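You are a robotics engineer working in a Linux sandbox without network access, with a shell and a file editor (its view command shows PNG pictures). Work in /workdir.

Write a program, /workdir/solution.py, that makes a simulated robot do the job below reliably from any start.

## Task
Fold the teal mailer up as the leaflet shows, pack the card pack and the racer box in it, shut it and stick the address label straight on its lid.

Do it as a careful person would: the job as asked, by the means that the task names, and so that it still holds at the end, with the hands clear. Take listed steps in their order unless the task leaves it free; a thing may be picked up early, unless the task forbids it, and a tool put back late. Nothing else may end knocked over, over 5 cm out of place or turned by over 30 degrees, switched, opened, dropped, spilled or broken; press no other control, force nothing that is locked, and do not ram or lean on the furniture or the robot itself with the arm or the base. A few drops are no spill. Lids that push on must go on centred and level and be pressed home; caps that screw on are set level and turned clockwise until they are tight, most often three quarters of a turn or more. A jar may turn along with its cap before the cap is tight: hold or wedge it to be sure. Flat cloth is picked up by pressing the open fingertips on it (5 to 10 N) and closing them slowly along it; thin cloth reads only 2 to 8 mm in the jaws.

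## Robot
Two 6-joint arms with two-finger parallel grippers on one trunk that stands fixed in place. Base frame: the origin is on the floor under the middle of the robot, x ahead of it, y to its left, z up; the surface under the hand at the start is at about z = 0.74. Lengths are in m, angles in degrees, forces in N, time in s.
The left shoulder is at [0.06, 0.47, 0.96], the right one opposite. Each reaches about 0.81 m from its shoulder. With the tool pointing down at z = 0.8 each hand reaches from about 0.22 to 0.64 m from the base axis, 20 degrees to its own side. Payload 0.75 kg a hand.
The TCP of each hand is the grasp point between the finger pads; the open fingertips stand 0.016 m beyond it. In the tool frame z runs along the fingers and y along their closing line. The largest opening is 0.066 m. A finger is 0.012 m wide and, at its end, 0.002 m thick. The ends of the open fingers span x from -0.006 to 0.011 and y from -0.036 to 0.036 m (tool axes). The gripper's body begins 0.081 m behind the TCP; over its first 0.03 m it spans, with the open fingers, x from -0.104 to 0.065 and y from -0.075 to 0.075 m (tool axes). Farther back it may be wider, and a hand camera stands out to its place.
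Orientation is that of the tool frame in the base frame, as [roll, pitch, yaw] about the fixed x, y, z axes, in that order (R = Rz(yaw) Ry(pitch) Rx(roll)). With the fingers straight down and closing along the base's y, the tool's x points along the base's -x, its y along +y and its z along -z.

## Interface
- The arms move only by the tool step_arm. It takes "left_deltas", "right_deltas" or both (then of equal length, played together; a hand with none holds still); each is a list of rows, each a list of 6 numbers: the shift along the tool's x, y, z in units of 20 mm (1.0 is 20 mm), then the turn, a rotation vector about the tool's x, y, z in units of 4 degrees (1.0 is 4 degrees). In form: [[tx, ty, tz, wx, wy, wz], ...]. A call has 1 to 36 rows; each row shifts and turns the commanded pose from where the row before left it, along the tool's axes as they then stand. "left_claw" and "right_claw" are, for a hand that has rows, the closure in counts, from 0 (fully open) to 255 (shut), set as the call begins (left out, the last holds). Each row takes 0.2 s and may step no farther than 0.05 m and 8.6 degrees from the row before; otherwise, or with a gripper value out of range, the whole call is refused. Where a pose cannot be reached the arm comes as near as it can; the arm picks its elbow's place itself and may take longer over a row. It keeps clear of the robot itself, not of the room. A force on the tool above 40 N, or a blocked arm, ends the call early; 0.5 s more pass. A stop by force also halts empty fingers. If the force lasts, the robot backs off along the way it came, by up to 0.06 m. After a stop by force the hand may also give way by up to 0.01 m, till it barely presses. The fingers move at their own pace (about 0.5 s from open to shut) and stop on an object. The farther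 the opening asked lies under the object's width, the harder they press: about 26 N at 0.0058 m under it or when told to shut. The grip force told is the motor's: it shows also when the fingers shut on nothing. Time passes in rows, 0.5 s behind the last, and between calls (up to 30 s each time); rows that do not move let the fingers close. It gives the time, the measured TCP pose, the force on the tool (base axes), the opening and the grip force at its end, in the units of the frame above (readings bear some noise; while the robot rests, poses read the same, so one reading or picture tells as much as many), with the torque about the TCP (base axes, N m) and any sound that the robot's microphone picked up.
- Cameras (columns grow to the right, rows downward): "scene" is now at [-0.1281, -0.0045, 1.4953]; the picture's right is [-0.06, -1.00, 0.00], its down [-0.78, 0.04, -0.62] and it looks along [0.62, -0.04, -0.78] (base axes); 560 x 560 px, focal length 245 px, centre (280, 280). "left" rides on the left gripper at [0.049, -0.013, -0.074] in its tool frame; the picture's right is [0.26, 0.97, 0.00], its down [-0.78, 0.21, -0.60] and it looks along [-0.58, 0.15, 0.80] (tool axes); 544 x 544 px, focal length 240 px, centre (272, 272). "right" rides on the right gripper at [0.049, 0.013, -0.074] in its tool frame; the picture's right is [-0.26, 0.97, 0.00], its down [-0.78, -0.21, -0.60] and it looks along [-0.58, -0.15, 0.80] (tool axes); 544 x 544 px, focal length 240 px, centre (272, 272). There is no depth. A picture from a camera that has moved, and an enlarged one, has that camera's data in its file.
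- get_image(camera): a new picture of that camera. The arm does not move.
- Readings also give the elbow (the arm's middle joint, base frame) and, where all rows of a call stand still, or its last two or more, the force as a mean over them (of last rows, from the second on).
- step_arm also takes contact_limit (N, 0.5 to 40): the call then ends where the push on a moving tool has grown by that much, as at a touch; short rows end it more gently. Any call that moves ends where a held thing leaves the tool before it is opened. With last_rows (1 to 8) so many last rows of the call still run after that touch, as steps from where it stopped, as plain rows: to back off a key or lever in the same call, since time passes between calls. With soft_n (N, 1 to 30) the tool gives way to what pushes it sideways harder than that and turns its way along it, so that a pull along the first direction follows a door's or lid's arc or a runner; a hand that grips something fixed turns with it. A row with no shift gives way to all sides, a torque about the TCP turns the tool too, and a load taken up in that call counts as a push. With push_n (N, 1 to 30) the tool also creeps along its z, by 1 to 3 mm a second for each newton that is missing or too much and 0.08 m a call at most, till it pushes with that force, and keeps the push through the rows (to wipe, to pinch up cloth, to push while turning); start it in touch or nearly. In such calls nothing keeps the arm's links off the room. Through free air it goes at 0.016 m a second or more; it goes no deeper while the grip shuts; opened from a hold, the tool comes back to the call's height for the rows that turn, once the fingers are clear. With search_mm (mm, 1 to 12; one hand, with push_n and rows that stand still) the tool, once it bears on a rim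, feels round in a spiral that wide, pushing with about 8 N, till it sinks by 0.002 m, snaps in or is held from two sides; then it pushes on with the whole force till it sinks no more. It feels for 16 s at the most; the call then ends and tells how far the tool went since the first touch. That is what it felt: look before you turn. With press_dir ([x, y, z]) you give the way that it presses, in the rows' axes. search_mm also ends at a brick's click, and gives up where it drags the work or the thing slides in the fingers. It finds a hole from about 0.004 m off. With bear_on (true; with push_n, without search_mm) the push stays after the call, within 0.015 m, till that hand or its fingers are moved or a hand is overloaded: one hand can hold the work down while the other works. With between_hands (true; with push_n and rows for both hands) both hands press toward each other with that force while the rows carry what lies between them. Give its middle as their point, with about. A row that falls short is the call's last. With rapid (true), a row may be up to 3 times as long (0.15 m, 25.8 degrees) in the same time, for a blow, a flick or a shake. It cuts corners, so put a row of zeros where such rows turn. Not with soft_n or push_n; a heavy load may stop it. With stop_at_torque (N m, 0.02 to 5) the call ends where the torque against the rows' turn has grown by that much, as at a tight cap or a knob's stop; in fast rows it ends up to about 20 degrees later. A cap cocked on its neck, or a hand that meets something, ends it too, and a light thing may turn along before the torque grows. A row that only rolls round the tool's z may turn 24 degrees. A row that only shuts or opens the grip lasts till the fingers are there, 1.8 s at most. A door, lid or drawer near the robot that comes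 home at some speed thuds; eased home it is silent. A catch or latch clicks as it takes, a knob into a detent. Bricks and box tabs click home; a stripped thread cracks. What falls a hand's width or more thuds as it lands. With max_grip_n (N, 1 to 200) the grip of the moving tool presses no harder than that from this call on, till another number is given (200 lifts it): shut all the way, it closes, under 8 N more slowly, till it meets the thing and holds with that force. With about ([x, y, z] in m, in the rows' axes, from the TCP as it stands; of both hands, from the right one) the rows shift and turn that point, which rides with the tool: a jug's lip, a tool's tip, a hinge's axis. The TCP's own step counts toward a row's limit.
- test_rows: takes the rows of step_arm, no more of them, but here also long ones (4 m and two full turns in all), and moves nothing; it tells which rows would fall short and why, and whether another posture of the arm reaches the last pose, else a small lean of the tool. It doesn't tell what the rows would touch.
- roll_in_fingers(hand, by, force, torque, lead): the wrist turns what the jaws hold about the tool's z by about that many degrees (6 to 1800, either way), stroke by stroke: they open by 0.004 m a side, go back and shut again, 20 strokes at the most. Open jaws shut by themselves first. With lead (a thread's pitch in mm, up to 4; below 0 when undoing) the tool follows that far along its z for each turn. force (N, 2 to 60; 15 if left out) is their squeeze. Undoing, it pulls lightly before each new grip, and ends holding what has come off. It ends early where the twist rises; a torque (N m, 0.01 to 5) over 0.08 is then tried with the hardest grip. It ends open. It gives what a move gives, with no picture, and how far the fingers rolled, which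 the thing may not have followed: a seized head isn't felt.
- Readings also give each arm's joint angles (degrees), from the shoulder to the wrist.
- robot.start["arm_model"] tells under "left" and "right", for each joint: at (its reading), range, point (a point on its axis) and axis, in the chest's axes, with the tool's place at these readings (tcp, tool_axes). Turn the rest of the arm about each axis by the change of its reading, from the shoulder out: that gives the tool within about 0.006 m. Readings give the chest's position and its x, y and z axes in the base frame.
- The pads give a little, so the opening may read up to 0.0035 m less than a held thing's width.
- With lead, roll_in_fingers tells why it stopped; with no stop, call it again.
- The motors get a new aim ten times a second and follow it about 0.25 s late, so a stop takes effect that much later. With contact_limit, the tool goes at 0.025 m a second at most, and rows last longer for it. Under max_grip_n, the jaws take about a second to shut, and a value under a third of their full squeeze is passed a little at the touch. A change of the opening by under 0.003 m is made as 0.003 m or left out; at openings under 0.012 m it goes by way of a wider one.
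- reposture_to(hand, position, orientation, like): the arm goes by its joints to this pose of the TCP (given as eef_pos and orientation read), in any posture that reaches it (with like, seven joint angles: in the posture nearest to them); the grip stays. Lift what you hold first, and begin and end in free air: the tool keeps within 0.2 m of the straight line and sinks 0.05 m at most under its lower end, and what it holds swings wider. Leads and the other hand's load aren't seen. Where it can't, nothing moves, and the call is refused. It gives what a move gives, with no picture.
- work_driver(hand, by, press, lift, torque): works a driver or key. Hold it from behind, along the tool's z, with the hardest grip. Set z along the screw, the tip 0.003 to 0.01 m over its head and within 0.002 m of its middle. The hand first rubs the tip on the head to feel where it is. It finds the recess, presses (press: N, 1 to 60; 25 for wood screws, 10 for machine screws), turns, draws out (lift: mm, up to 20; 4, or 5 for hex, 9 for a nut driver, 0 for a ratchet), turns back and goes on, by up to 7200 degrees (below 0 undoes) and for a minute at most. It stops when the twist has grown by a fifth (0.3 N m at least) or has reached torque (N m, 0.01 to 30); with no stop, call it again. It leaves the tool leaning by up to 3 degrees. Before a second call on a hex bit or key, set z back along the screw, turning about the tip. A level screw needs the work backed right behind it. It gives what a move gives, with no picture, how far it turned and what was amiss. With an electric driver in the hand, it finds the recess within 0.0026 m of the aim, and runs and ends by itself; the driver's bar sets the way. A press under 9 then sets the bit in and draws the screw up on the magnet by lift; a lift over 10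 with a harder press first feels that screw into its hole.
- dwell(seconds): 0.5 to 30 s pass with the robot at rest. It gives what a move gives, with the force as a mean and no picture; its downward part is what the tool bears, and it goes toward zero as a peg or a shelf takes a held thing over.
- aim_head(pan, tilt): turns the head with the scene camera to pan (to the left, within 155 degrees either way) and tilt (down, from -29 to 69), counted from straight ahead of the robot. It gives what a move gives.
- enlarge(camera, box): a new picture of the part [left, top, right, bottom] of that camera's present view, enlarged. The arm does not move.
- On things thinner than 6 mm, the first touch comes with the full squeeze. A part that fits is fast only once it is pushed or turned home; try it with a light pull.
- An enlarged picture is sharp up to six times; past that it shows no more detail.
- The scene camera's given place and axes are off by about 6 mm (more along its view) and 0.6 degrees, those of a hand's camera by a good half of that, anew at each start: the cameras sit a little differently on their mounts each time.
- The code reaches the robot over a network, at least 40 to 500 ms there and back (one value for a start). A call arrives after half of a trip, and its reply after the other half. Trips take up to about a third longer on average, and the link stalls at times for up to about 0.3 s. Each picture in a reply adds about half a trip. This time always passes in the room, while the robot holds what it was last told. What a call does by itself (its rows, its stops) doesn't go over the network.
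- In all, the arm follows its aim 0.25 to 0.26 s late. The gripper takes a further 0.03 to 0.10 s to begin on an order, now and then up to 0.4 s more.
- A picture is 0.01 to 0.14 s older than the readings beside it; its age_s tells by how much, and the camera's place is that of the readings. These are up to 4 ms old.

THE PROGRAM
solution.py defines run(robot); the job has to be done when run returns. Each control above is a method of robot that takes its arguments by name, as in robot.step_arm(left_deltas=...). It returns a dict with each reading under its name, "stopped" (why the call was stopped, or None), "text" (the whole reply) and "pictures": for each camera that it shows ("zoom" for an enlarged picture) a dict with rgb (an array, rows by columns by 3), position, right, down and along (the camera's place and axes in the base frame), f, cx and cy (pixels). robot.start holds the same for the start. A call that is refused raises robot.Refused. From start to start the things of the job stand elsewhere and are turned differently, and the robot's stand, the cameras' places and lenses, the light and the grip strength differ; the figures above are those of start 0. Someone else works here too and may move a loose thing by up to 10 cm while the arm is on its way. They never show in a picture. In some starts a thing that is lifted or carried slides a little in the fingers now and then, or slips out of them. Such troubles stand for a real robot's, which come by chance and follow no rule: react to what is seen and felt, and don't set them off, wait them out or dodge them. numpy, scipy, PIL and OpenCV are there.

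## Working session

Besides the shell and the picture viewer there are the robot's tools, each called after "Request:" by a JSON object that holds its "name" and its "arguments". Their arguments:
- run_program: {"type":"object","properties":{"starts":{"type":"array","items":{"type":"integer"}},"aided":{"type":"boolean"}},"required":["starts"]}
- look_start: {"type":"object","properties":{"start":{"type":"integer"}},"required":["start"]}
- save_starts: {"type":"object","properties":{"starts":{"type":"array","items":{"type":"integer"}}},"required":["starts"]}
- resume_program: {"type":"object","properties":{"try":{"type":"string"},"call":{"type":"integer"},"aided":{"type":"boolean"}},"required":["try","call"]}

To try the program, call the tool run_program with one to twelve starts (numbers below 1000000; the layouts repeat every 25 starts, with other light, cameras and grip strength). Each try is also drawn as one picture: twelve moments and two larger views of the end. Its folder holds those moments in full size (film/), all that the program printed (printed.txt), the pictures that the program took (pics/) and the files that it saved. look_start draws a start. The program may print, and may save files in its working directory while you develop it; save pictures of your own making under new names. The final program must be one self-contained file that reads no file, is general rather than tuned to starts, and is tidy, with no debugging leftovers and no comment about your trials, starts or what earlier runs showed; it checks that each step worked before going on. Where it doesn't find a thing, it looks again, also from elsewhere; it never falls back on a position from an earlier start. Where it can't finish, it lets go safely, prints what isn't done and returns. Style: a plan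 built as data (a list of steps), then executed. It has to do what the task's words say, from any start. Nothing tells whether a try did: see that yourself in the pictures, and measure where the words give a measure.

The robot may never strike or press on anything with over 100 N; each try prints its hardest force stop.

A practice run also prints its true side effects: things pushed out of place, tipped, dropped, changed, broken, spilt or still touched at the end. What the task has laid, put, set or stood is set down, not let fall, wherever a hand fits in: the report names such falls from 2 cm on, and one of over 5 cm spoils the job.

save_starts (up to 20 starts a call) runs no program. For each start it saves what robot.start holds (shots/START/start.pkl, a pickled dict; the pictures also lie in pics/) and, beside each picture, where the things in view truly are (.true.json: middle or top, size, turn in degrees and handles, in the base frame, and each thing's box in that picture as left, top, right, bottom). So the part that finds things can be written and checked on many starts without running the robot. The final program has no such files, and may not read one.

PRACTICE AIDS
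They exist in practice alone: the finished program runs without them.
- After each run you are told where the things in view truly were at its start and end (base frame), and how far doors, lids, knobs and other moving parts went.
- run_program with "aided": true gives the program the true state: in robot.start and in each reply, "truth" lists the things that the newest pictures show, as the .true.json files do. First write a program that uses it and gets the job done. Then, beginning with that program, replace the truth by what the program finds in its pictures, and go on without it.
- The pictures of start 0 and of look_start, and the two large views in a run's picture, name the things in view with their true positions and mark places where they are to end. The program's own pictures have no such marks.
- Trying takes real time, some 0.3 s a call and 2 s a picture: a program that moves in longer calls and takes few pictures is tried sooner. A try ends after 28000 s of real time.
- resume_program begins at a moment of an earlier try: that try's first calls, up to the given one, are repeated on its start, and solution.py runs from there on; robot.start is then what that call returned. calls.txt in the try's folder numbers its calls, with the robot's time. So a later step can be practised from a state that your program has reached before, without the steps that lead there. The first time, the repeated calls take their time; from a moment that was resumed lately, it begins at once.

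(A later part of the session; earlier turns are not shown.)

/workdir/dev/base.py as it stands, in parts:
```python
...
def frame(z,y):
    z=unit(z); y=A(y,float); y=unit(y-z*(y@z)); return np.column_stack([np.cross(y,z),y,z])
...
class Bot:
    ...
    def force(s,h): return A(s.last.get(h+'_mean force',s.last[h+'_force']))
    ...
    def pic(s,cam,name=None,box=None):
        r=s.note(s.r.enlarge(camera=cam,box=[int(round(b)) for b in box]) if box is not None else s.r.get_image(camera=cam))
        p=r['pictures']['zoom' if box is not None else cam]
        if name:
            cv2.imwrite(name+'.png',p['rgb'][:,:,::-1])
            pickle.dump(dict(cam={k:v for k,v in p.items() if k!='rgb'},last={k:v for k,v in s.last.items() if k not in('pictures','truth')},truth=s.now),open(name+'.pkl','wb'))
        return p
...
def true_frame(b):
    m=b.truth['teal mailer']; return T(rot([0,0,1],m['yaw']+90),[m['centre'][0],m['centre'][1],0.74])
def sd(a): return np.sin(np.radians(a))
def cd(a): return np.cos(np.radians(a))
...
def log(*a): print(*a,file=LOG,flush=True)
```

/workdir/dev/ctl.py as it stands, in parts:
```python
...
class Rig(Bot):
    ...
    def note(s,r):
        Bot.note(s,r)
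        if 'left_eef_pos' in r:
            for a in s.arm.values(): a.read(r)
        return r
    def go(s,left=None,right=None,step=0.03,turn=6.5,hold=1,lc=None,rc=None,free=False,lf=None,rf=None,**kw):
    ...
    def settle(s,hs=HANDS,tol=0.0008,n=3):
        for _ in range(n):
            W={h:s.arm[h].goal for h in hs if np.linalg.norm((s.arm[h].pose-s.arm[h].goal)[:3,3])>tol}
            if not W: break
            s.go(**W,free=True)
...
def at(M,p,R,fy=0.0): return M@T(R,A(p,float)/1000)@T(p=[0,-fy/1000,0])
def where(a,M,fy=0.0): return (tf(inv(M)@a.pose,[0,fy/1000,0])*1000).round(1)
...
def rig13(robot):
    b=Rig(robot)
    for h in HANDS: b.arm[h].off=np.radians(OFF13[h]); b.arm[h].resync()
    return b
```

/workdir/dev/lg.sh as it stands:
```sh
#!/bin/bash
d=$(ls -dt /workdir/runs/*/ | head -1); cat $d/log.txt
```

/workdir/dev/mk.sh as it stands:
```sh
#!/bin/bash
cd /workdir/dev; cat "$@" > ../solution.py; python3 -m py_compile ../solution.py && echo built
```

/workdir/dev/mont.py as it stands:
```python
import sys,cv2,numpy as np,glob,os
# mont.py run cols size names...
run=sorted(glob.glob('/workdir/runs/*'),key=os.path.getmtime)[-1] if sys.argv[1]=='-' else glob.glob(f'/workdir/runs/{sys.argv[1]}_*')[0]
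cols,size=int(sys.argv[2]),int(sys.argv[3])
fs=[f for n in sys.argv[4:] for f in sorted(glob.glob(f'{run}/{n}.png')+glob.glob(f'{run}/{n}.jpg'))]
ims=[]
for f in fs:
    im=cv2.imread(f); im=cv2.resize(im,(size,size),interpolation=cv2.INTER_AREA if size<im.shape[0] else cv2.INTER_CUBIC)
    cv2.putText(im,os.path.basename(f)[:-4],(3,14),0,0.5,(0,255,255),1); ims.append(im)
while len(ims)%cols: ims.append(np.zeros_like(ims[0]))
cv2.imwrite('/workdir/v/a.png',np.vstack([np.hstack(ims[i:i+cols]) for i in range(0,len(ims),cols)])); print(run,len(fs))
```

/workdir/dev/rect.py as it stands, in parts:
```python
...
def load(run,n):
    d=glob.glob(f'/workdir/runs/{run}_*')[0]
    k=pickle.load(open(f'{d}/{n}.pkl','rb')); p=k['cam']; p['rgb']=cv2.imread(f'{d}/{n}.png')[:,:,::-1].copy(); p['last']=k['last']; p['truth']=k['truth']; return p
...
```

```bash
cd /workdir/dev; ./lg.sh | cut -c1-220; python3 mont.py - 3 380 'p*' 
```

```text
8 [-0. -0. -1.] [ -85.1 -150.1    7.9] [-2. -3.  0.] {} [0.348, 0.0]
4 [-0.  2. 21.] [ -85.  -149.7    4.7] [-3. -3.  4.] {} [0.348, 0.0]
2 [-1.  3. 23.] [ -84.1 -149.     3.1] [-1. -1.  4.] {} [0.348, 0.0]
(-143, 2) [-1.  2. 22.] [ -85.1 -144.8    2.3] [-5. -7.  4.] {} [0.348, 0.0]
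(-139, 2) [-1.  2. 22.] [ -85.1 -139.9    2.3] [-5. -6.  3.] {} [0.348, 0.0]
(-137, 2) [-1.  3. 23.] [ -84.8 -138.2    2.2] [-5. -7.  3.] {} [0.348, 0.0]
(-135, 2) [-2.  3. 23.] [ -84.4 -137.7    1.6] [-6. -8.  4.] {} [0.348, 0.0]
(-133, 2) [-1.  2. 22.] [ -84.2 -137.5    1.6] [ -6. -11.   7.] {} [0.348, 0.0]
(-133, 5) [-0.  4. 22.] [ -84.6 -137.5    3.6] [-1. -3. -8.] {'right front ear': 2.4} [0.348, 0.0]
(-133, 9) [-1.  2. 22.] [ -84.4 -137.3    7.9] [-0. -4. -8.] {'right front ear': 6.9} [0.348, 0.0]
(-131, 15) [-1.  3. 21.] [ -84.7 -131.5   16.7] [-0.  1. -7.] {} [0.348, 0.0]
(-126, 27) [-1.  3. 22.] [ -84.5 -126.6   27.9] [-1. -1. -7.] {} [0.348, 0.0]
(-115, 35) [-2.  2. 22.] [ -84.8 -116.7   36.1] [-0.  1. -8.] {} [0.348, 0.0]
(-100, 35) [-1.  2. 21.] [ -85.5 -101.3   34.9] [-4. -7.  2.] {} [0.348, 0.0]
(-90, 35) [-1.  2. 22.] [-84.7 -92.1  34.5] [-5. -7.  2.] {} [0.348, 0.0]
(-120, 35) [-0.  2. 22.] [ -83.8 -119.7   36.7] [ 6.  9. -5.] {} [0.348, 0.0]
(-80, 35) [-2.  2. 21.] [-84.2 -82.4  33.9] [-3. -6.  2.] {} [0.348, 0.0]
(-120, 35) [-2.  3. 22.] [ -83.8 -120.3   36.8] [ 5.  8. -6.] {} [0.348, 0.0]
(-70, 30) [-2.  2. 22.] [-84.4 -73.2  29.8] [-5. -8.  2.] {} [0.348, 0.0]
(-120, 35) [-1.  3. 21.] [ -83.6 -120.7   36.7] [ 6.  8. -5.] {} [0.348, 0.0]
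/workdir/runs/014_start13 3
```

```bash
cd /workdir/dev; cat > e8.py <<'E'
def run(robot):
    b=rig13(robot); M=true_frame(b)
    RL=frame([0,-sd(20),-cd(20)],[1,0,0]); fy=-33; X=-85
    ang=lambda: b.now.get('right front ear',{}).get('now')
    RR=frame([0,sd(25),-cd(25)],[0,1,0])
    for z in (60,30,50,20,8):
        b.go(left=at(M,[-45,30,z+3],RL),right=at(M,[X,-150,z],RR,fy),free=True,lc=255,rc=0)
    b.settle(); b.pic('right')
    b.go(left=at(M,[-45,30,6],RL),lf=[0,0,-10])
    for t,z0 in ((8,1.1),(25,1.8),(45,2.4),(62,2.6)):
      RR=frame([0,sd(t),-cd(t)],[0,1,0])
      for d in (5,10):
        M=true_frame(b)
        b.go(right=at(M,[X,-150,18],RR,fy),free=True); b.go(right=at(M,[X,-148,6],RR,fy),free=True); b.settle(['right'])
        b.go(right=at(M,[X,-146,z0+0.3],RR,fy)); b.go(right=at(M,[X,-138+d,z0+0.5],RR,fy),step=0.004)
        o=[t,d,where(b.R,M,fy)[1:],b.R.force.round(0),ang()]
        for z in (6,12):
            b.go(right=at(M,[X,-138+d+z*z/100,z0+z],RR,fy),step=0.004); o+=['|',where(b.R,M,fy)[1:],ang()]
        b.note(robot.dwell(seconds=2)); o+=[ang()]
        b.go(right=at(M,[X,-160,z0+10],RR,fy),step=0.01); o+=['back',ang(),b.truth['teal mailer']['centre']]
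        log(*o)
E
./mk.sh base.py ctl.py e8.py
```

```text
built
```

Request:
{"name": "run_program", "arguments": {"starts": [13], "aided": true}}

```text
start 13: the program ran to its end; ended at 126 s after 85 calls; force stops 0; side effects: order box is still touched; picture: runs/015_start13/film.png
truly, at the start (base frame, m): teal mailer middle [0.348, 0.0, 0.741], turned -90.0 degrees; card pack middle [0.345, 0.323, 0.758], turned -6.0 degrees; teal mailer inside top [0.352, 0.0, 0.743], turned -90.0 degrees; racer box middle [0.365, 0.452, 0.76], turned -13.0 degrees; address label middle [0.278, -0.348, 0.815], turned -99.0 degrees; teal mailer right outer wall middle [0.347, -0.126, 0.741], turned to -0.0 degrees (shut 90.0, open 0.0); teal mailer left inner wall middle [0.348, 0.197, 0.741], turned to 0.0 degrees (shut 90.0, open 0.0); teal mailer right wall top middle [0.347, -0.162, 0.741], turned to 0.0 degrees (shut 90.0, open 0.0); teal mailer right front ear middle [0.26, -0.115, 0.741], turned to -0.0 degrees (shut 90.0, open 0.0); teal mailer left wall top middle [0.348, 0.162, 0.741], turned to 0.0 degrees (shut 90.0, open 0.0); teal mailer right back ear middle [0.435, -0.115, 0.741], turned to 0.0 degrees (shut 90.0, open 0.0); teal mailer right inner wall middle [0.347, -0.197, 0.741], turned to 0.0 degrees (shut 90.0, open 0.0); teal mailer left outer wall middle [0.348, 0.126, 0.741], turned to -0.0 degrees (shut 90.0, open 0.0); teal mailer front wall middle [0.259, 0.0, 0.741], turned to 0.0 degrees (shut 90.0, open 0.0); teal mailer back wall middle [0.437, 0.0, 0.741], turned to -0.0 degrees (shut 90.0, open 0.0); teal mailer left back ear middle [0.436, 0.115, 0.741], turned to 0.0 degrees (shut 90.0, open 0.0)
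truly, at the end (base frame, m): teal mailer middle [0.348, 0.001, 0.741], turned -91.0 degrees; card pack middle [0.345, 0.323, 0.758], turned -6.0 degrees; teal mailer inside top [0.352, 0.0, 0.743], turned -91.0 degrees; racer box middle [0.365, 0.452, 0.76], turned -13.0 degrees; address label middle [0.278, -0.348, 0.815], turned -99.0 degrees; teal mailer front wall middle [0.259, 0.002, 0.741], turned to 0.0 degrees (shut 90.0, open 0.0); teal mailer right front ear middle [0.258, -0.113, 0.742], turned to 0.1 degrees (shut 90.0, open 0.0); teal mailer left front ear middle [0.263, 0.117, 0.742], turned to 0.0 degrees (shut 90.0, open 0.0); teal mailer right wall top middle [0.345, -0.161, 0.742], turned to -0.0 degrees (shut 90.0, open 0.0); teal mailer left outer wall middle [0.351, 0.127, 0.742], turned to 0.0 degrees (shut 90.0, open 0.0); teal mailer right inner wall middle [0.344, -0.197, 0.742], turned to -0.0 degrees (shut 90.0, open 0.0); teal mailer right outer wall middle [0.345, -0.125, 0.742], turned to 0.0 degrees (shut 90.0, open 0.0); teal mailer left wall top middle [0.352, 0.162, 0.742], turned to -0.0 degrees (shut 90.0, open 0.0); teal mailer back wall middle [0.437, -0.001, 0.742], turned to -0.0 degrees (shut 90.0, open 0.0); teal mailer left back ear middle [0.438, 0.114, 0.742], turned to 0.0 degrees (shut 90.0, open 0.0); teal mailer left inner wall middle [0.352, 0.198, 0.742], turned to -0.0 degrees (shut 90.0, open 0.0)
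truly, parts that move: teal mailer right outer wall turns from 90 (shut) to 0 (open) degrees: -0 at the start, -0 to -0 on the way, 0 at the end; teal mailer left inner wall turns from 90 (shut) to 0 (open) degrees: 0 at the start, 0 to 0 on the way, -0 at the end; teal mailer right wall top turns from 90 (shut) to 0 (open) degrees: 0 at the start, 0 to 0 on the way, -0 at the end; teal mailer right front ear turns from 90 (shut) to 0 (open) degrees: -0 at the start, -0 to 12.5 on the way, 0.1 at the end; teal mailer left wall top turns from 90 (shut) to 0 (open) degrees: 0 at the start, 0 to 0 on the way, -0 at the end; teal mailer right back ear turns from 90 (shut) to 0 (open) degrees: 0 at the start, 0 to 0 on the way, 0 at the end; teal mailer right inner wall turns from 90 (shut) to 0 (open) degrees: 0 at the start, 0 to 0 on the way, -0 at the end; teal mailer left outer wall turns from 90 (shut) to 0 (open) degrees: -0 at the start, -0 to -0 on the way, 0 at the end
```

```bash
cd /workdir/dev; ./lg.sh | cut -c1-220
```

```text
8 5 [-137.7    0.8] [ -5. -11.   4.] -0.0 | [-137.5    4.9] 4.6 | [-136.6   11.4] 11.9 12.5 back 0.0 [0.348, 0.0, 0.741]
8 10 [-137.6    1. ] [ -8. -17.  10.] -0.0 | [-137.2    1.7] 1.3 | [-137.     8.1] 7.8 8.8 back -0.0 [0.348, 0.0, 0.741]
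25 5 [-137.4    1.5] [ -7. -14.  10.] -0.0 | [-137.2    4.3] 3.2 | [-136.9    9.4] 8.8 9.4 back -0.0 [0.348, 0.0, 0.741]
25 10 [-137.1    1.5] [-10. -21.  16.] -0.0 | [-137.2    1.6] 0.3 | [-137.     7.8] 7.1 7.8 back -0.0 [0.348, 0.0, 0.741]
45 5 [-137.3    2.5] [ -5. -12.  11.] 0.0 | [-136.9    6.6] 2.8 | [-135.9   13.5] 10.4 10.7 back 0.0 [0.348, 0.0, 0.741]
45 10 [-136.7    2.2] [ -7. -19.  15.] 0.0 | [-136.6    4.3] 1.0 | [-135.9    7.9] 4.6 5.0 back 0.1 [0.348, 0.0, 0.741]
62 5 [-138.3    2.8] [ -4. -14.  11.] 0.1 | [-138.3    6.1] 2.9 | [-137.4   11.7] 9.1 9.3 back -0.0 [0.348, 0.0, 0.741]
62 10 [-137.4    2.6] [ -5. -17.  13.] 0.1 | [-137.2    2.8] 0.2 | [-136.7    9.7] 6.9 7.6 back 0.1 [0.348, 0.001, 0.741]
```

```bash
cd /workdir; ls; ls dev runs | head -100; cat dev/base.py
```

```text
__pycache__
dev
pics
runs
shots
solution.py
start0
tmp1.py
tmp2.py
v
dev:
base.py
c1.py
c2.py
c3.py
ctl.py
e1.py
e2.py
e3.py
e4.py
e5.py
e6.py
e7.py
e8.py
k1.py
k2.py
k3.py
k4.py
lg.sh
mk.sh
mont.py
obs.pkl
obs2.pkl
rect.py
vis0.py

runs:
003_start5
004_start13
005_start13
006_start13
007_start13
008_start13
009_start13
009_start9
010_start13
011_start13
012_start13
013_start13
014_start13
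015_start13
import numpy as np, cv2, json, pickle, time
from scipy.spatial.transform import Rotation as Rot
np.set_printoptions(precision=4, suppress=True, linewidth=200)
A=np.array
def rpy(o): return Rot.from_euler('xyz',o,degrees=True).as_matrix()
def rv(v): return Rot.from_rotvec(v).as_matrix()
def rot(ax,deg): ax=A(ax,float); return rv(ax/np.linalg.norm(ax)*np.radians(deg))
def logr(R): return Rot.from_matrix(R).as_rotvec()
def unit(v): v=A(v,float); return v/np.linalg.norm(v)
def T(R=np.eye(3),p=(0,0,0)):
    M=np.eye(4); M[:3,:3]=R; M[:3,3]=p; return M
inv=np.linalg.inv
def tf(M,p): return A(p,float)@M[:3,:3].T+M[:3,3]
def frame(z,y):
    z=unit(z); y=A(y,float); y=unit(y-z*(y@z)); return np.column_stack([np.cross(y,z),y,z])
DOWN=frame([0,0,-1],[0,1,0])
def interp(a,b,s):
    return T(a[:3,:3]@rv(s*logr(a[:3,:3].T@b[:3,:3])),a[:3,3]+s*(b[:3,3]-a[:3,3]))
def row(a,b):
    return [float(x) for x in np.r_[a[:3,:3].T@(b[:3,3]-a[:3,3])/0.02,np.degrees(logr(a[:3,:3].T@b[:3,:3]))/4]]
def nsteps(a,b,step,turn):
    return max(1,int(np.ceil(max(np.linalg.norm(b[:3,3]-a[:3,3])/step,np.degrees(np.linalg.norm(logr(a[:3,:3].T@b[:3,:3])))/turn)-1e-6)))
HANDS=('left','right')
class Bot:
    def __init__(s,robot):
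        s.r=robot; s.last=robot.start; s.truth={}; s.note(robot.start); s.n=0
        s.cmd={h:s.pose(h) for h in HANDS}; s.kin={h:Kin(robot.start['arm_model'][h],A([0,0,0.96])) for h in HANDS} if 'arm_model' in robot.start else None
    def note(s,r):
        if 'left_eef_pos' in r:
            s.last=r
            for k,v in r.items():
                if not (k.startswith(('left_','right_','chest','head','left joints','right joints')) or k in('stopped','text','clock','truth','pictures','arm_model','stops so far') or k.startswith('stopped in')): log('NOTE',k,':',v)
        for x in r.get('truth') or []: s.truth[x['name'].replace('teal mailer ','')]=x
        s.now={x['name'].replace('teal mailer ',''):x for x in r.get('truth') or []}
        return r
    def pose(s,h): return T(rpy(s.last[h+'_orientation']),s.last[h+'_eef_pos'])
    def force(s,h): return A(s.last.get(h+'_mean force',s.last[h+'_force']))
    def move(s,left=None,right=None,step=0.035,turn=8,hold=0,lc=None,rc=None,**kw):
        W={h:(w if isinstance(w,list) else [w]) for h,w in (('left',left),('right',right)) if w is not None}
        for h,c in (('left',lc),('right',rc)):
            if c is not None and h not in W: W[h]=[s.cmd[h]]
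        n=max(len(w) for w in W.values())
        P={h:[s.cmd[h]] for h in W}
        for i in range(n):
            tg={h:W[h][min(i,len(W[h])-1)] for h in W}
            k=max(nsteps(P[h][-1],tg[h],step,turn) for h in W)
            for h in W:
                a=P[h][-1]; P[h]+=[interp(a,tg[h],(j+1)/k) for j in range(k)]
        for h in W: P[h]+=[P[h][-1]]*hold
        N=len(next(iter(P.values())))-1
        for i in range(0,N,36):
            a={}
            for h in W:
                a[h+'_deltas']=[row(P[h][j],P[h][j+1]) for j in range(i,min(i+36,N))]
                c=lc if h=='left' else rc
                if c is not None: a[h+'_claw']=int(c)
            r=s.note(s.r.step_arm(**a,**kw))
            for h in W: s.cmd[h]=P[h][min(i+36,N)]
            if r['stopped']:
                log('STOP',r['stopped'][:90])
                for h in W: s.cmd[h]=s.pose(h)
                break
        return r
    def show(s,tag,hs=HANDS):
        for h in hs:
            M=s.pose(h); C=s.cmd[h]
            log(f"{tag} t={s.last['clock']} {h[0]} p={M[:3,3]} e={np.round((M[:3,3]-C[:3,3])*1000,1)} r={np.round(np.degrees(logr(M[:3,:3]@C[:3,:3].T)),1)} F={s.force(h)} w={s.last[h+'_width']}")
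    def angles(s):
        return ' '.join(f"{''.join(w[0] for w in k.split())}={x['now']:.0f}" for k,x in s.now.items() if 'now' in x)
    def pic(s,cam,name=None,box=None):
        r=s.note(s.r.enlarge(camera=cam,box=[int(round(b)) for b in box]) if box is not None else s.r.get_image(camera=cam))
        p=r['pictures']['zoom' if box is not None else cam]
        if name:
            cv2.imwrite(name+'.png',p['rgb'][:,:,::-1])
            pickle.dump(dict(cam={k:v for k,v in p.items() if k!='rgb'},last={k:v for k,v in s.last.items() if k not in('pictures','truth')},truth=s.now),open(name+'.pkl','wb'))
        return p
def project(p,X):
    d=A(X,float)-p['position']; z=d@p['along']
    return np.stack([p['cx']+p['f']*(d@p['right'])/z,p['cy']+p['f']*(d@p['down'])/z],-1)
def zoom_at(b,X,size,name=None,cam='scene',ref=None):
    p=ref or b.r.start['pictures']['scene']
    c=project(p,X); h=size/2*p['f']/((A(X)-p['position'])@p['along'])
    c=np.clip(c,h,p['rgb'].shape[0]-h)
    return b.pic(cam,name,[c[0]-h,c[1]-h,c[0]+h,c[1]+h])
def true_frame(b):
    m=b.truth['teal mailer']; return T(rot([0,0,1],m['yaw']+90),[m['centre'][0],m['centre'][1],0.74])
def sd(a): return np.sin(np.radians(a))
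def cd(a): return np.cos(np.radians(a))
def tip(M,p,R,fy=0.0):
    """TCP pose with the fingertip (offset fy along tool y) at p [mm] of frame M"""
    return M@T(R,A(p,float)/1000)@T(p=[0,-fy,-0.016])
def tippos(b,h,M,fy=0.0): return tf(inv(M)@b.pose(h),[0,fy,0.016])*1000
class Kin:
    IDX=[0,1,3,4,5,6]
    def __init__(s,m,chest):
        I=s.IDX; s.at=np.radians(A(m['at'])[I]); s.rng=np.radians(A(m['range'])[I]); s.pt=A(m['point'])[I]+chest
        s.ax=A([unit(a) for a in A(m['axis'])[I]]); U,_,V=np.linalg.svd(A(m['tool_axes']).T); s.M=T(U@V,A(m['tcp'])+chest)
    def fk(s,q,jac=False):
        G=np.eye(4); ax=[]; pt=[]
        for i in range(6):
            ax.append(G[:3,:3]@s.ax[i]); pt.append(tf(G,s.pt[i]))
            R=rv(s.ax[i]*(q[i]-s.at[i])); G=G@T(R,s.pt[i]-R@s.pt[i])
        G=G@s.M
        if not jac: return G
        ax=A(ax); pt=A(pt); return G,np.vstack([np.cross(ax,G[:3,3]-pt).T,ax.T]),pt
    def ik(s,G,q):
        q=A(q,float)
        for _ in range(60):
            F,J,_p=s.fk(q,True); e=np.r_[G[:3,3]-F[:3,3],0.2*logr(G[:3,:3]@F[:3,:3].T)]
            if np.linalg.norm(e)<1e-5: break
            J[3:]*=0.2; d=J.T@np.linalg.solve(J@J.T+1e-5*np.eye(6),e); q+=d/max(1,np.abs(d).max()/0.3)
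        return q,np.linalg.norm(e)
    def margin(s,q): return np.degrees(np.minimum(q-s.rng[:,0],s.rng[:,1]-q).min())
def joints(r,h): return np.radians(A(r[h+'_joint angles'])[Kin.IDX])
LOG=open('log.txt','w') if __name__!='base' else None
def log(*a): print(*a,file=LOG,flush=True)
```

```bash
cd /workdir; cat dev/ctl.py; cat dev/mk.sh dev/lg.sh dev/mont.py
```

```text
TIP=T(p=[0,0,0.016])
class Arm:
    STIFF=A([110,190,170,30,60,15.0])
    def __init__(s,name,start):
        s.name=name; s.kin=Kin(start['arm_model'][name],A([0,0,0.96])); s.off=np.zeros(6)
        s.up=np.radians([0.1,0.15,0.65,0.35,-0.1,0.15]); s.dn=np.radians([-0.1,-1.4,0.05,0.0,-0.5,-0.25])
        s.read(start); s.resync(); s.claw=0
    def read(s,r):
        s.seen=T(rpy(r[s.name+'_orientation']),r[s.name+'_eef_pos']); s.q=s.kin.ik(s.seen,joints(r,s.name))[0]
        s.force=A(r.get(s.name+'_mean force',r[s.name+'_force'])); s.width=r[s.name+'_width']
    def resync(s): s.cmd=s.seen; s.qc=s.q.copy(); s.goal=s.pose; s.qg=s.q.copy()
    @property
    def pose(s): return s.kin.fk(s.q+s.off)@TIP
    def joints_for(s,G,q):
        q,e=s.kin.ik(G@inv(TIP),q+s.off)
        if e>1e-3 or s.kin.margin(q-s.off)<0.5: raise RuntimeError(f'{s.name} out of reach {np.degrees(q).round(0)} {e}')
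        return q-s.off
    def commands(s,path,force=None):
        mid,half=(s.up+s.dn)/2,(s.up-s.dn)/2
        st=np.clip((s.qc-s.q-mid)/half,-1,1); q=s.q; out=[]; run=np.zeros(6)
        for i,G in enumerate(path):
            qn=s.joints_for(G,q); d=qn-q; q=qn
            run=np.where(d*run<0,d,run+d)
            st=np.clip(st+d/np.radians(0.04),-1,1); qc=q+mid+half*st
            if force is not None: qc=qc+s.kin.fk(q,True)[1][:3].T@A(force,float)/s.STIFF
            out.append(qc)
        s.qg=q; s.run=run; return out
    def learn(s):
        lag=s.qc-s.q; m=np.abs(s.run)>np.radians(0.08); lim=np.radians([0.3,0.6,0.7,0.5,0.6,0.5])
        for j in np.flatnonzero(m):
            e=s.up if s.run[j]>0 else s.dn; e[j]+=0.7*np.clip(lag[j]-e[j],-lim[j],lim[j])
        w=np.maximum(s.up-s.dn,np.radians([0.1,0.8,0.2,0.1,0.1,0.1])); c=(s.up+s.dn)/2; s.up,s.dn=c+w/2,c-w/2
class Rig(Bot):
    def __init__(s,robot,model=None):
        s.arm={}; Bot.__init__(s,robot); st=dict(robot.start); st['arm_model']=model or st['arm_model']
        s.arm={h:Arm(h,st) for h in HANDS}; s.L,s.R=s.arm['left'],s.arm['right']
    def note(s,r):
        Bot.note(s,r)
        if 'left_eef_pos' in r:
            for a in s.arm.values(): a.read(r)
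        return r
    def go(s,left=None,right=None,step=0.03,turn=6.5,hold=1,lc=None,rc=None,free=False,lf=None,rf=None,**kw):
        W={h:(w if isinstance(w,list) else [w]) for h,w in (('left',left),('right',right)) if w is not None}
        P={h:[s.arm[h].goal] for h in W}
        for i in range(max([len(w) for w in W.values()],default=0)):
            tg={h:W[h][min(i,len(W[h])-1)] for h in W}; k=max(nsteps(P[h][-1],tg[h],step,turn) for h in W)
            for h in W: a=P[h][-1]; P[h]+=[interp(a,tg[h],(j+1)/k) for j in range(k)]
        Q={h:s.arm[h].commands(P[h][1:],lf if h=='left' else rf) for h in W}
        C={h:[s.arm[h].cmd] for h in W}; claws={'left':lc,'right':rc}
        for i in range(max([len(q) for q in Q.values()],default=0)):
            tg={h:s.arm[h].kin.fk(Q[h][i]) for h in W}; k=max(nsteps(C[h][-1],tg[h],0.049,8.4) for h in W)
            for h in W: a=C[h][-1]; C[h]+=[interp(a,tg[h],(j+1)/k) for j in range(k)]
        n=max([len(c) for c in C.values()],default=1)
        for h in HANDS:
            if claws[h] is not None and h not in C: C[h]=[s.arm[h].cmd]*n
        for h in C: C[h]+=[C[h][-1]]*hold
        N=n+hold-1
        for i in range(0,N,36):
            a={}
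            for h in C:
                a[h+'_deltas']=[row(C[h][j],C[h][j+1]) for j in range(i,min(i+36,N))]
                if claws[h] is not None: a[h+'_claw']=s.arm[h].claw=int(claws[h])
            r=s.note(s.r.step_arm(**a,**kw))
            if r['stopped']:
                log('STOP',r['stopped'][:90])
                for h in C: s.arm[h].resync()
                return r
        for h in W:
            a=s.arm[h]; a.cmd=C[h][-1]; a.qc=Q[h][-1]; a.goal=P[h][-1]
            if free: a.learn()
        return r
    def settle(s,hs=HANDS,tol=0.0008,n=3):
        for _ in range(n):
            W={h:s.arm[h].goal for h in hs if np.linalg.norm((s.arm[h].pose-s.arm[h].goal)[:3,3])>tol}
            if not W: break
            s.go(**W,free=True)
    def err(s,h): a=s.arm[h]; return ((a.pose-a.goal)[:3,3]*1000).round(1)
def at(M,p,R,fy=0.0): return M@T(R,A(p,float)/1000)@T(p=[0,-fy/1000,0])
def where(a,M,fy=0.0): return (tf(inv(M)@a.pose,[0,fy/1000,0])*1000).round(1)
OFF13={'left':[-0.24,-0.33,0.57,0.55,-0.63,-0.09],'right':[-0.7,-0.11,-0.41,3.49,-0.46,0.25]}
def rig13(robot):
    b=Rig(robot)
    for h in HANDS: b.arm[h].off=np.radians(OFF13[h]); b.arm[h].resync()
    return b
#!/bin/bash
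cd /workdir/dev; cat "$@" > ../solution.py; python3 -m py_compile ../solution.py && echo built
#!/bin/bash
d=$(ls -dt /workdir/runs/*/ | head -1); cat $d/log.txt
import sys,cv2,numpy as np,glob,os
# mont.py run cols size names...
run=sorted(glob.glob('/workdir/runs/*'),key=os.path.getmtime)[-1] if sys.argv[1]=='-' else glob.glob(f'/workdir/runs/{sys.argv[1]}_*')[0]
cols,size=int(sys.argv[2]),int(sys.argv[3])
fs=[f for n in sys.argv[4:] for f in sorted(glob.glob(f'{run}/{n}.png')+glob.glob(f'{run}/{n}.jpg'))]
ims=[]
for f in fs:
    im=cv2.imread(f); im=cv2.resize(im,(size,size),interpolation=cv2.INTER_AREA if size<im.shape[0] else cv2.INTER_CUBIC)
    cv2.putText(im,os.path.basename(f)[:-4],(3,14),0,0.5,(0,255,255),1); ims.append(im)
while len(ims)%cols: ims.append(np.zeros_like(ims[0]))
cv2.imwrite('/workdir/v/a.png',np.vstack([np.hstack(ims[i:i+cols]) for i in range(0,len(ims),cols)])); print(run,len(fs))
```

```bash
cd /workdir; cat dev/e8.py; cat dev/vis0.py; cat dev/c3.py; ls runs/015_start13 runs/015_start13/film
```

```text
def run(robot):
    b=rig13(robot); M=true_frame(b)
    RL=frame([0,-sd(20),-cd(20)],[1,0,0]); fy=-33; X=-85
    ang=lambda: b.now.get('right front ear',{}).get('now')
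    RR=frame([0,sd(25),-cd(25)],[0,1,0])
    for z in (60,30,50,20,8):
        b.go(left=at(M,[-45,30,z+3],RL),right=at(M,[X,-150,z],RR,fy),free=True,lc=255,rc=0)
    b.settle(); b.pic('right')
    b.go(left=at(M,[-45,30,6],RL),lf=[0,0,-10])
    for t,z0 in ((8,1.1),(25,1.8),(45,2.4),(62,2.6)):
      RR=frame([0,sd(t),-cd(t)],[0,1,0])
      for d in (5,10):
        M=true_frame(b)
        b.go(right=at(M,[X,-150,18],RR,fy),free=True); b.go(right=at(M,[X,-148,6],RR,fy),free=True); b.settle(['right'])
        b.go(right=at(M,[X,-146,z0+0.3],RR,fy)); b.go(right=at(M,[X,-138+d,z0+0.5],RR,fy),step=0.004)
        o=[t,d,where(b.R,M,fy)[1:],b.R.force.round(0),ang()]
        for z in (6,12):
            b.go(right=at(M,[X,-138+d+z*z/100,z0+z],RR,fy),step=0.004); o+=['|',where(b.R,M,fy)[1:],ang()]
        b.note(robot.dwell(seconds=2)); o+=[ang()]
        b.go(right=at(M,[X,-160,z0+10],RR,fy),step=0.01); o+=['back',ang(),b.truth['teal mailer']['centre']]
        log(*o)
from rect import *
from scipy.ndimage import map_coordinates
from scipy.optimize import least_squares
TH=0.003
HALF=[(-121.4,11),(-121.4,90),None,(-119.6,90),(-117.8,116.3),(-103.8,142.5),(-63,142.5),(-60.4,138.3),(-60,93),None,(-57.8,96),(-57.9,158),(-54,158),(-50.9,228.7),(-42,228.7),None,(-18,228.7),(18,228.7),None,(42,228.7),(50.9,228.7),(54,158),(57.9,158),(57.8,96),None,
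(60,93),(60.4,138.3),(63,142.5),(103.8,142.5),(117.8,116.3),(119.6,90),None,(125.8,83),(127.1,93),(132.2,104),(140.1,114),(153.1,125.8),(171,138.2),(206.1,138.2),(225.5,83),None,(234,77.4),(273,77.4),(281.3,74.3),(287.1,68.6),(290.7,61),(291.3,55),(291.3,0)]
def segs(H):
    S=[(a,b) for a,b in zip(H,H[1:]) if a is not None and b is not None]
    return S
def samples(H,sp=4):
    P=[];N=[];I=[]
    for i,(a,b) in enumerate(segs(H)):
        a=A(a,float);b=A(b,float);L=np.linalg.norm(b-a)
        if L<6: continue
        d=(b-a)/L; n=A([-d[1],d[0]])
        for s in np.linspace(2,L-2,max(1,int(L/sp))):
            for sg in(1,-1): P.append([*((a+d*s)*[1,sg]/1000),TH]); N.append([*(n*[1,sg]),0]); I.append(i)
    return A(P),A(N),A(I)
def camT(p): 
    U,_,V=np.linalg.svd(np.column_stack([p['right'],p['down'],p['along']])); return T(U@V,p['position'])
def proj(p,C,X):
    d=tf(inv(C),X); return d[...,:2]/np.maximum(d[...,2:],1e-3)*p['f']+[p['cx'],p['cy']]
def chroma(p):
    r=p['rgb'].astype(np.float32); return cv2.GaussianBlur(np.minimum(r[...,1],r[...,2]*1.3)*0.5+r[...,2]*0.5-r[...,0],(0,0),0.6)
def edges(p,ch,C,P,N,rng):
    u=proj(p,C,P); t=proj(p,C,P+np.cross([0,0,1],N)*1e-3)-u; o=proj(p,C,P+N*1e-3)-u
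    n=np.column_stack([t[:,1],-t[:,0]]); n/=np.linalg.norm(n,axis=1)[:,None]+1e-12; n*=np.sign((n*o).sum(1))[:,None]
    s=np.arange(-rng-3,rng+3.1,0.5); uv=u[:,None]+n[:,None]*s[None,:,None]
    v=map_coordinates(ch,[uv[...,1]-0.5,uv[...,0]-0.5],order=1,cval=np.nan)
    lum=map_coordinates(p['rgb'][...,1].astype(np.float32),[uv[...,1]-0.5,uv[...,0]-0.5],order=1,cval=np.nan)
    ins,out=v[:,:-12],v[:,12:]; mid=(ins+out)/2
    sc=np.nan_to_num(v[:,4:-8]-v[:,8:-4],nan=-1e3)*(np.nan_to_num(ins-out)>20)*(np.nan_to_num(out/np.maximum(ins,1))<0.45)*(np.nan_to_num(lum[:,12:]/(lum[:,:-12]+1))>0.6)
    sc=sc*(1-0.3*np.abs(s[6:-6])/rng)
    k=sc.argmax(1); r=np.arange(len(k)); ok=(sc[r,k]>8)&(tf(inv(C),P)[:,2]>0.02)
    w=np.stack([v[r,k+j] for j in range(13)],1); f=(w-w[:,-1:])/(w[:,:1]-w[:,-1:]+1e-6)
    d=s[k]+(np.clip(f,0,1).sum(1)-0.5)*0.5
    return ok&np.isfinite(d),u+n*d[:,None],n
def fit(p,C,P,N,rngs=(30,20,12,6,4,3)):
    ch=chroma(p)
    for rng in rngs:
        ok,e,n=edges(p,ch,C,P,N,rng)
        f=lambda x:((proj(p,C@T(rv(x[3:]),x[:3]),P[ok])-e[ok])*n[ok]).sum(1)
        r=least_squares(f,np.zeros(6),loss='cauchy',f_scale=max(0.4,rng/6),x_scale=[.01,.01,.01,.05,.05,.05]); C=C@T(rv(r.x[3:]),r.x[:3])
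    return C,ok,e,n,r.fun
from vis0 import *
obs=pickle.load(open('obs.pkl','rb'))
def gravity(K,q):
    F,J,pt=K.fk(q,True); ax=J[3:].T
    coms=[((pt[1]+pt[2])/2,0.8,1),((pt[2]+pt[3])/2,0.45,2),((pt[3]+pt[4])/2,0.4,3),((pt[4]+pt[5])/2,0.15,4),(tf(F,[-0.012,0,-0.1]),0.7,5)]
    return A([sum(np.cross(c-pt[j],[0,0,-9.8*m])@ax[j] for c,m,l in coms if l>=j) for j in range(6)])
for run in ['009_start13','009_start9']:
  D,am=pickle.load(open(f'../runs/{run}/D.pkl','rb'))
  for h in HANDS:
    K=Kin(am[h],A([0,0,0.96])); O=[o for o in obs if o['run']==run and o['n'].startswith(h)]
    DD=[d for d in D if d['h']==h]
    for i,o in enumerate(O):
        L=o['last']; o['G']=T(rpy(L[h+'_orientation']),L[h+'_eef_pos']); o['q']=K.ik(o['G'],joints(L,h))[0]; o['X']=inv(o['G'])@camT(o['p']); o['g']=gravity(K,o['q'])
        o['s']=np.sign(o['q']-joints(DD[3*i-1]['last'],h)) if i else np.zeros(6)
    X=O[0]['X']; M=O[0]['M']
    print(run,h,'X spread',np.std([o['X'][:3,3] for o in O],0)*1000,X[:3,3])
    tipc=tf(inv(X),[0,0,0.016])
    def res(x,mode):
        out=[]
        for o in O:
            dq=x[:6]+(x[18:24]*o['g'] if mode>0 else 0)+(x[24:30]*o['s'] if mode>1 else 0)
            C=inv(M@T(rv([0,0,x[12]]),[x[13],x[14],x[15]]))@K.fk(o['q']+dq)@X@T(rv(x[6:9]),x[9:12])
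            out.append(np.r_[(tf(C,tipc)-tf(o['C'],tipc))*1000,np.degrees(logr(C[:3,:3]@o['C'][:3,:3].T))*2])
        return A(out)
    for mode in range(3):
        sig=np.r_[[0.05]*6,[0.01]*3,[0.004]*3,0.01,0.001,0.001,0.0005,1,1,[0.02]*6,[0.01]*6]
        r=least_squares(lambda x:np.r_[res(x,mode).ravel(),x/sig*0.5],np.zeros(30),x_scale=sig,loss='soft_l1'); R=res(r.x,mode); x=r.x
        print(' mode',mode,'rms',np.sqrt((R**2).mean(0)).round(2),'dq',np.degrees(x[:6]).round(2),'cam',np.degrees(x[6:9]).round(2),(x[9:12]*1000).round(1),*(['g',np.degrees(x[18:24]).round(2)] if mode else []),*(['bl',np.degrees(x[24:30]).round(2)] if mode>1 else []))
runs/015_start13:
calls.txt
film
film.png
log.txt
pics
printed.txt
solution.py

runs/015_start13/film:
00_0s.png
01_11s.png
02_21s.png
03_33s.png
04_44s.png
05_55s.png
06_67s.png
07_80s.png
08_93s.png
09_105s.png
10_117s.png
11_126s.png
```

View /workdir/start0/pics/000_scene.png

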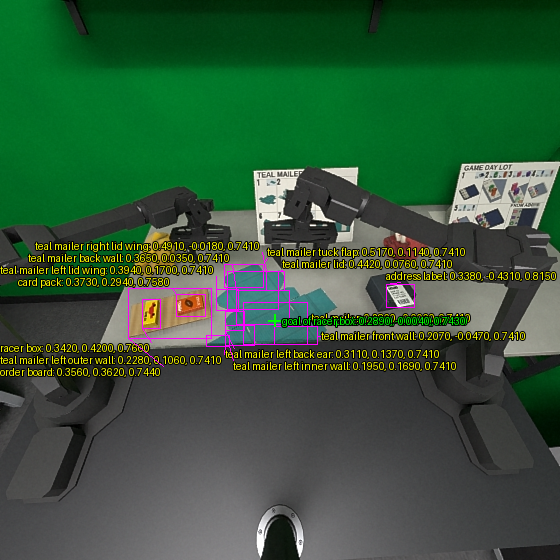

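```bash
cd /workdir; ls v pics; ls runs/003_start5 runs/004_start13 runs/005_start13| head -80; python3 - <<'E'
import json,glob
for f in sorted(glob.glob('shots/13/pics/*.true.json')):
    d=json.load(open(f)); print(f)
    for x in (d if isinstance(d,list) else d.get('things',d)): print('  ',json.dumps(x)[:330])
    break
E
```

```text
pics:

v:
a.png
b.png
m0.png
m1.png
runs/003_start5:
blank.png
calls.txt
feed.png
film
film.png
leaf.png
leafa.png
leafb.png
leafc.png
leafd.png
pics
printed.txt
solution.py

runs/004_start13:
calls.txt
film
film.png
g0.pkl
g0.png
g1.pkl
g1.png
g2.pkl
g2.png
g3.pkl
g3.png
g4.pkl
g4.png
h0.pkl
h0.png
h1.pkl
h1.png
h2.pkl
h2.png
part0.pkl
part0.png
part1.pkl
part1.png
part2.pkl
part2.png
part3.pkl
part3.png
pics
printed.txt
solution.py
whole.pkl
whole.png

runs/005_start13:
calls.txt
film
film.png
p0.pkl
p0.png
p205_40.pkl
p205_40.png
p219_0.pkl
p219_0.png
p219_10.pkl
p219_10.png
pics
printed.txt
r0.pkl
r0.png
r205_40.pkl
r205_40.png
r219_0.pkl
r219_0.png
r219_10.pkl
r219_10.png
solution.py
shots/13/pics/000_left.true.json
   {"name": "teal mailer", "centre": [0.348, 0.0, 0.741], "size": [0.186, 0.113, 0.003], "yaw": -90.0, "tilt": 0, "foot_top_z": [0.74, 0.743], "box": [0, 0, 161, 166]}
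   {"name": "card pack", "centre": [0.345, 0.323, 0.758], "size": [0.056, 0.09, 0.018], "yaw": -6.0, "tilt": 0, "foot_top_z": [0.749, 0.767], "box": [302, 130, 389, 203]}
   {"name": "teal mailer inside", "top": [0.352, 0.0, 0.743], "size": [0.142, 0.086], "yaw": -90.0}
   {"name": "racer box", "centre": [0.365, 0.452, 0.76], "size": [0.095, 0.04, 0.022], "yaw": -13.0, "tilt": 0, "foot_top_z": [0.749, 0.771], "box": [386, 168, 468, 245]}
   {"name": "address label", "centre": [0.278, -0.348, 0.815], "size": [0.059, 0.083, 0.0], "yaw": -99.0, "tilt": 0, "foot_top_z": [0.814, 0.816]}
   {"name": "teal mailer right outer wall", "centre": [0.347, -0.126, 0.741], "moves": "turns", "axis": [-1.0, 0.0, 0.0], "pivot": [0.348, -0.093, 0.741], "now": -0.0, "shut_open": [90.0, 0.0]}
   {"name": "teal mailer left inner wall", "centre": [0.348, 0.197, 0.741], "handles": [[0.348, 0.221, 0.741]], "moves": "turns", "axis": [1.0, 0.0, 0.0], "pivot": [0.348, 0.165, 0.741], "now": 0.0, "shut_open": [90.0, 0.0], "box": [215, 80, 282, 188]}
   {"name": "teal mailer right wall top", "centre": [0.347, -0.162, 0.741], "moves": "turns", "axis": [-1.0, 0.0, 0.0], "pivot": [0.347, -0.158, 0.741], "now": 0.0, "shut_open": [90.0, 0.0]}
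   {"name": "teal mailer right front ear", "centre": [0.26, -0.115, 0.741], "handles": [[0.264, -0.134, 0.741]], "moves": "turns", "axis": [-1.0, 0.0, 0.0], "pivot": [0.258, -0.09, 0.741], "now": -0.0, "shut_open": [90.0, 0.0]}
   {"name": "teal mailer left wall top", "centre": [0.348, 0.162, 0.741], "moves": "turns", "axis": [1.0, 0.0, 0.0], "pivot": [0.348, 0.158, 0.741], "now": 0.0, "shut_open": [90.0, 0.0], "box": [210, 78, 228, 178]}
   {"name": "teal mailer right back ear", "centre": [0.435, -0.115, 0.741], "handles": [[0.431, -0.135, 0.741]], "moves": "turns", "axis": [-1.0, 0.0, 0.0], "pivot": [0.437, -0.09, 0.741], "now": 0.0, "shut_open": [90.0, 0.0], "box": [0, 125, 19, 176]}
   {"name": "teal mailer right inner wall", "centre": [0.347, -0.197, 0.741], "handles": [[0.347, -0.221, 0.741]], "moves": "turns", "axis": [-1.0, 0.0, 0.0], "pivot": [0.347, -0.165, 0.741], "now": 0.0, "shut_open": [90.0, 0.0]}
   {"name": "teal mailer left outer wall", "centre": [0.348, 0.126, 0.741], "moves": "turns", "axis": [1.0, 0.0, 0.0], "pivot": [0.348, 0.093, 0.741], "now": -0.0, "shut_open": [90.0, 0.0], "box": [160, 54, 223, 180]}
   {"name": "teal mailer front wall", "centre": [0.259, 0.0, 0.741], "moves": "turns", "axis": [0.0, 1.0, 0.0], "pivot": [0.291, 0.0, 0.741], "now": 0.0, "shut_open": [90.0, 0.0], "box": [2, 0, 158, 52]}
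   {"name": "teal mailer back wall", "centre": [0.437, 0.0, 0.741], "moves": "turns", "axis": [0.0, -1.0, 0.0], "pivot": [0.404, 0.0, 0.741], "now": -0.0, "shut_open": [90.0, 0.0], "box": [1, 123, 159, 211]}
   {"name": "teal mailer left back ear", "centre": [0.436, 0.115, 0.741], "handles": [[0.432, 0.134, 0.741]], "moves": "turns", "axis": [1.0, 0.0, 0.0], "pivot": [0.438, 0.09, 0.741], "now": 0.0, "shut_open": [90.0, 0.0], "box": [158, 167, 198, 213]}
```

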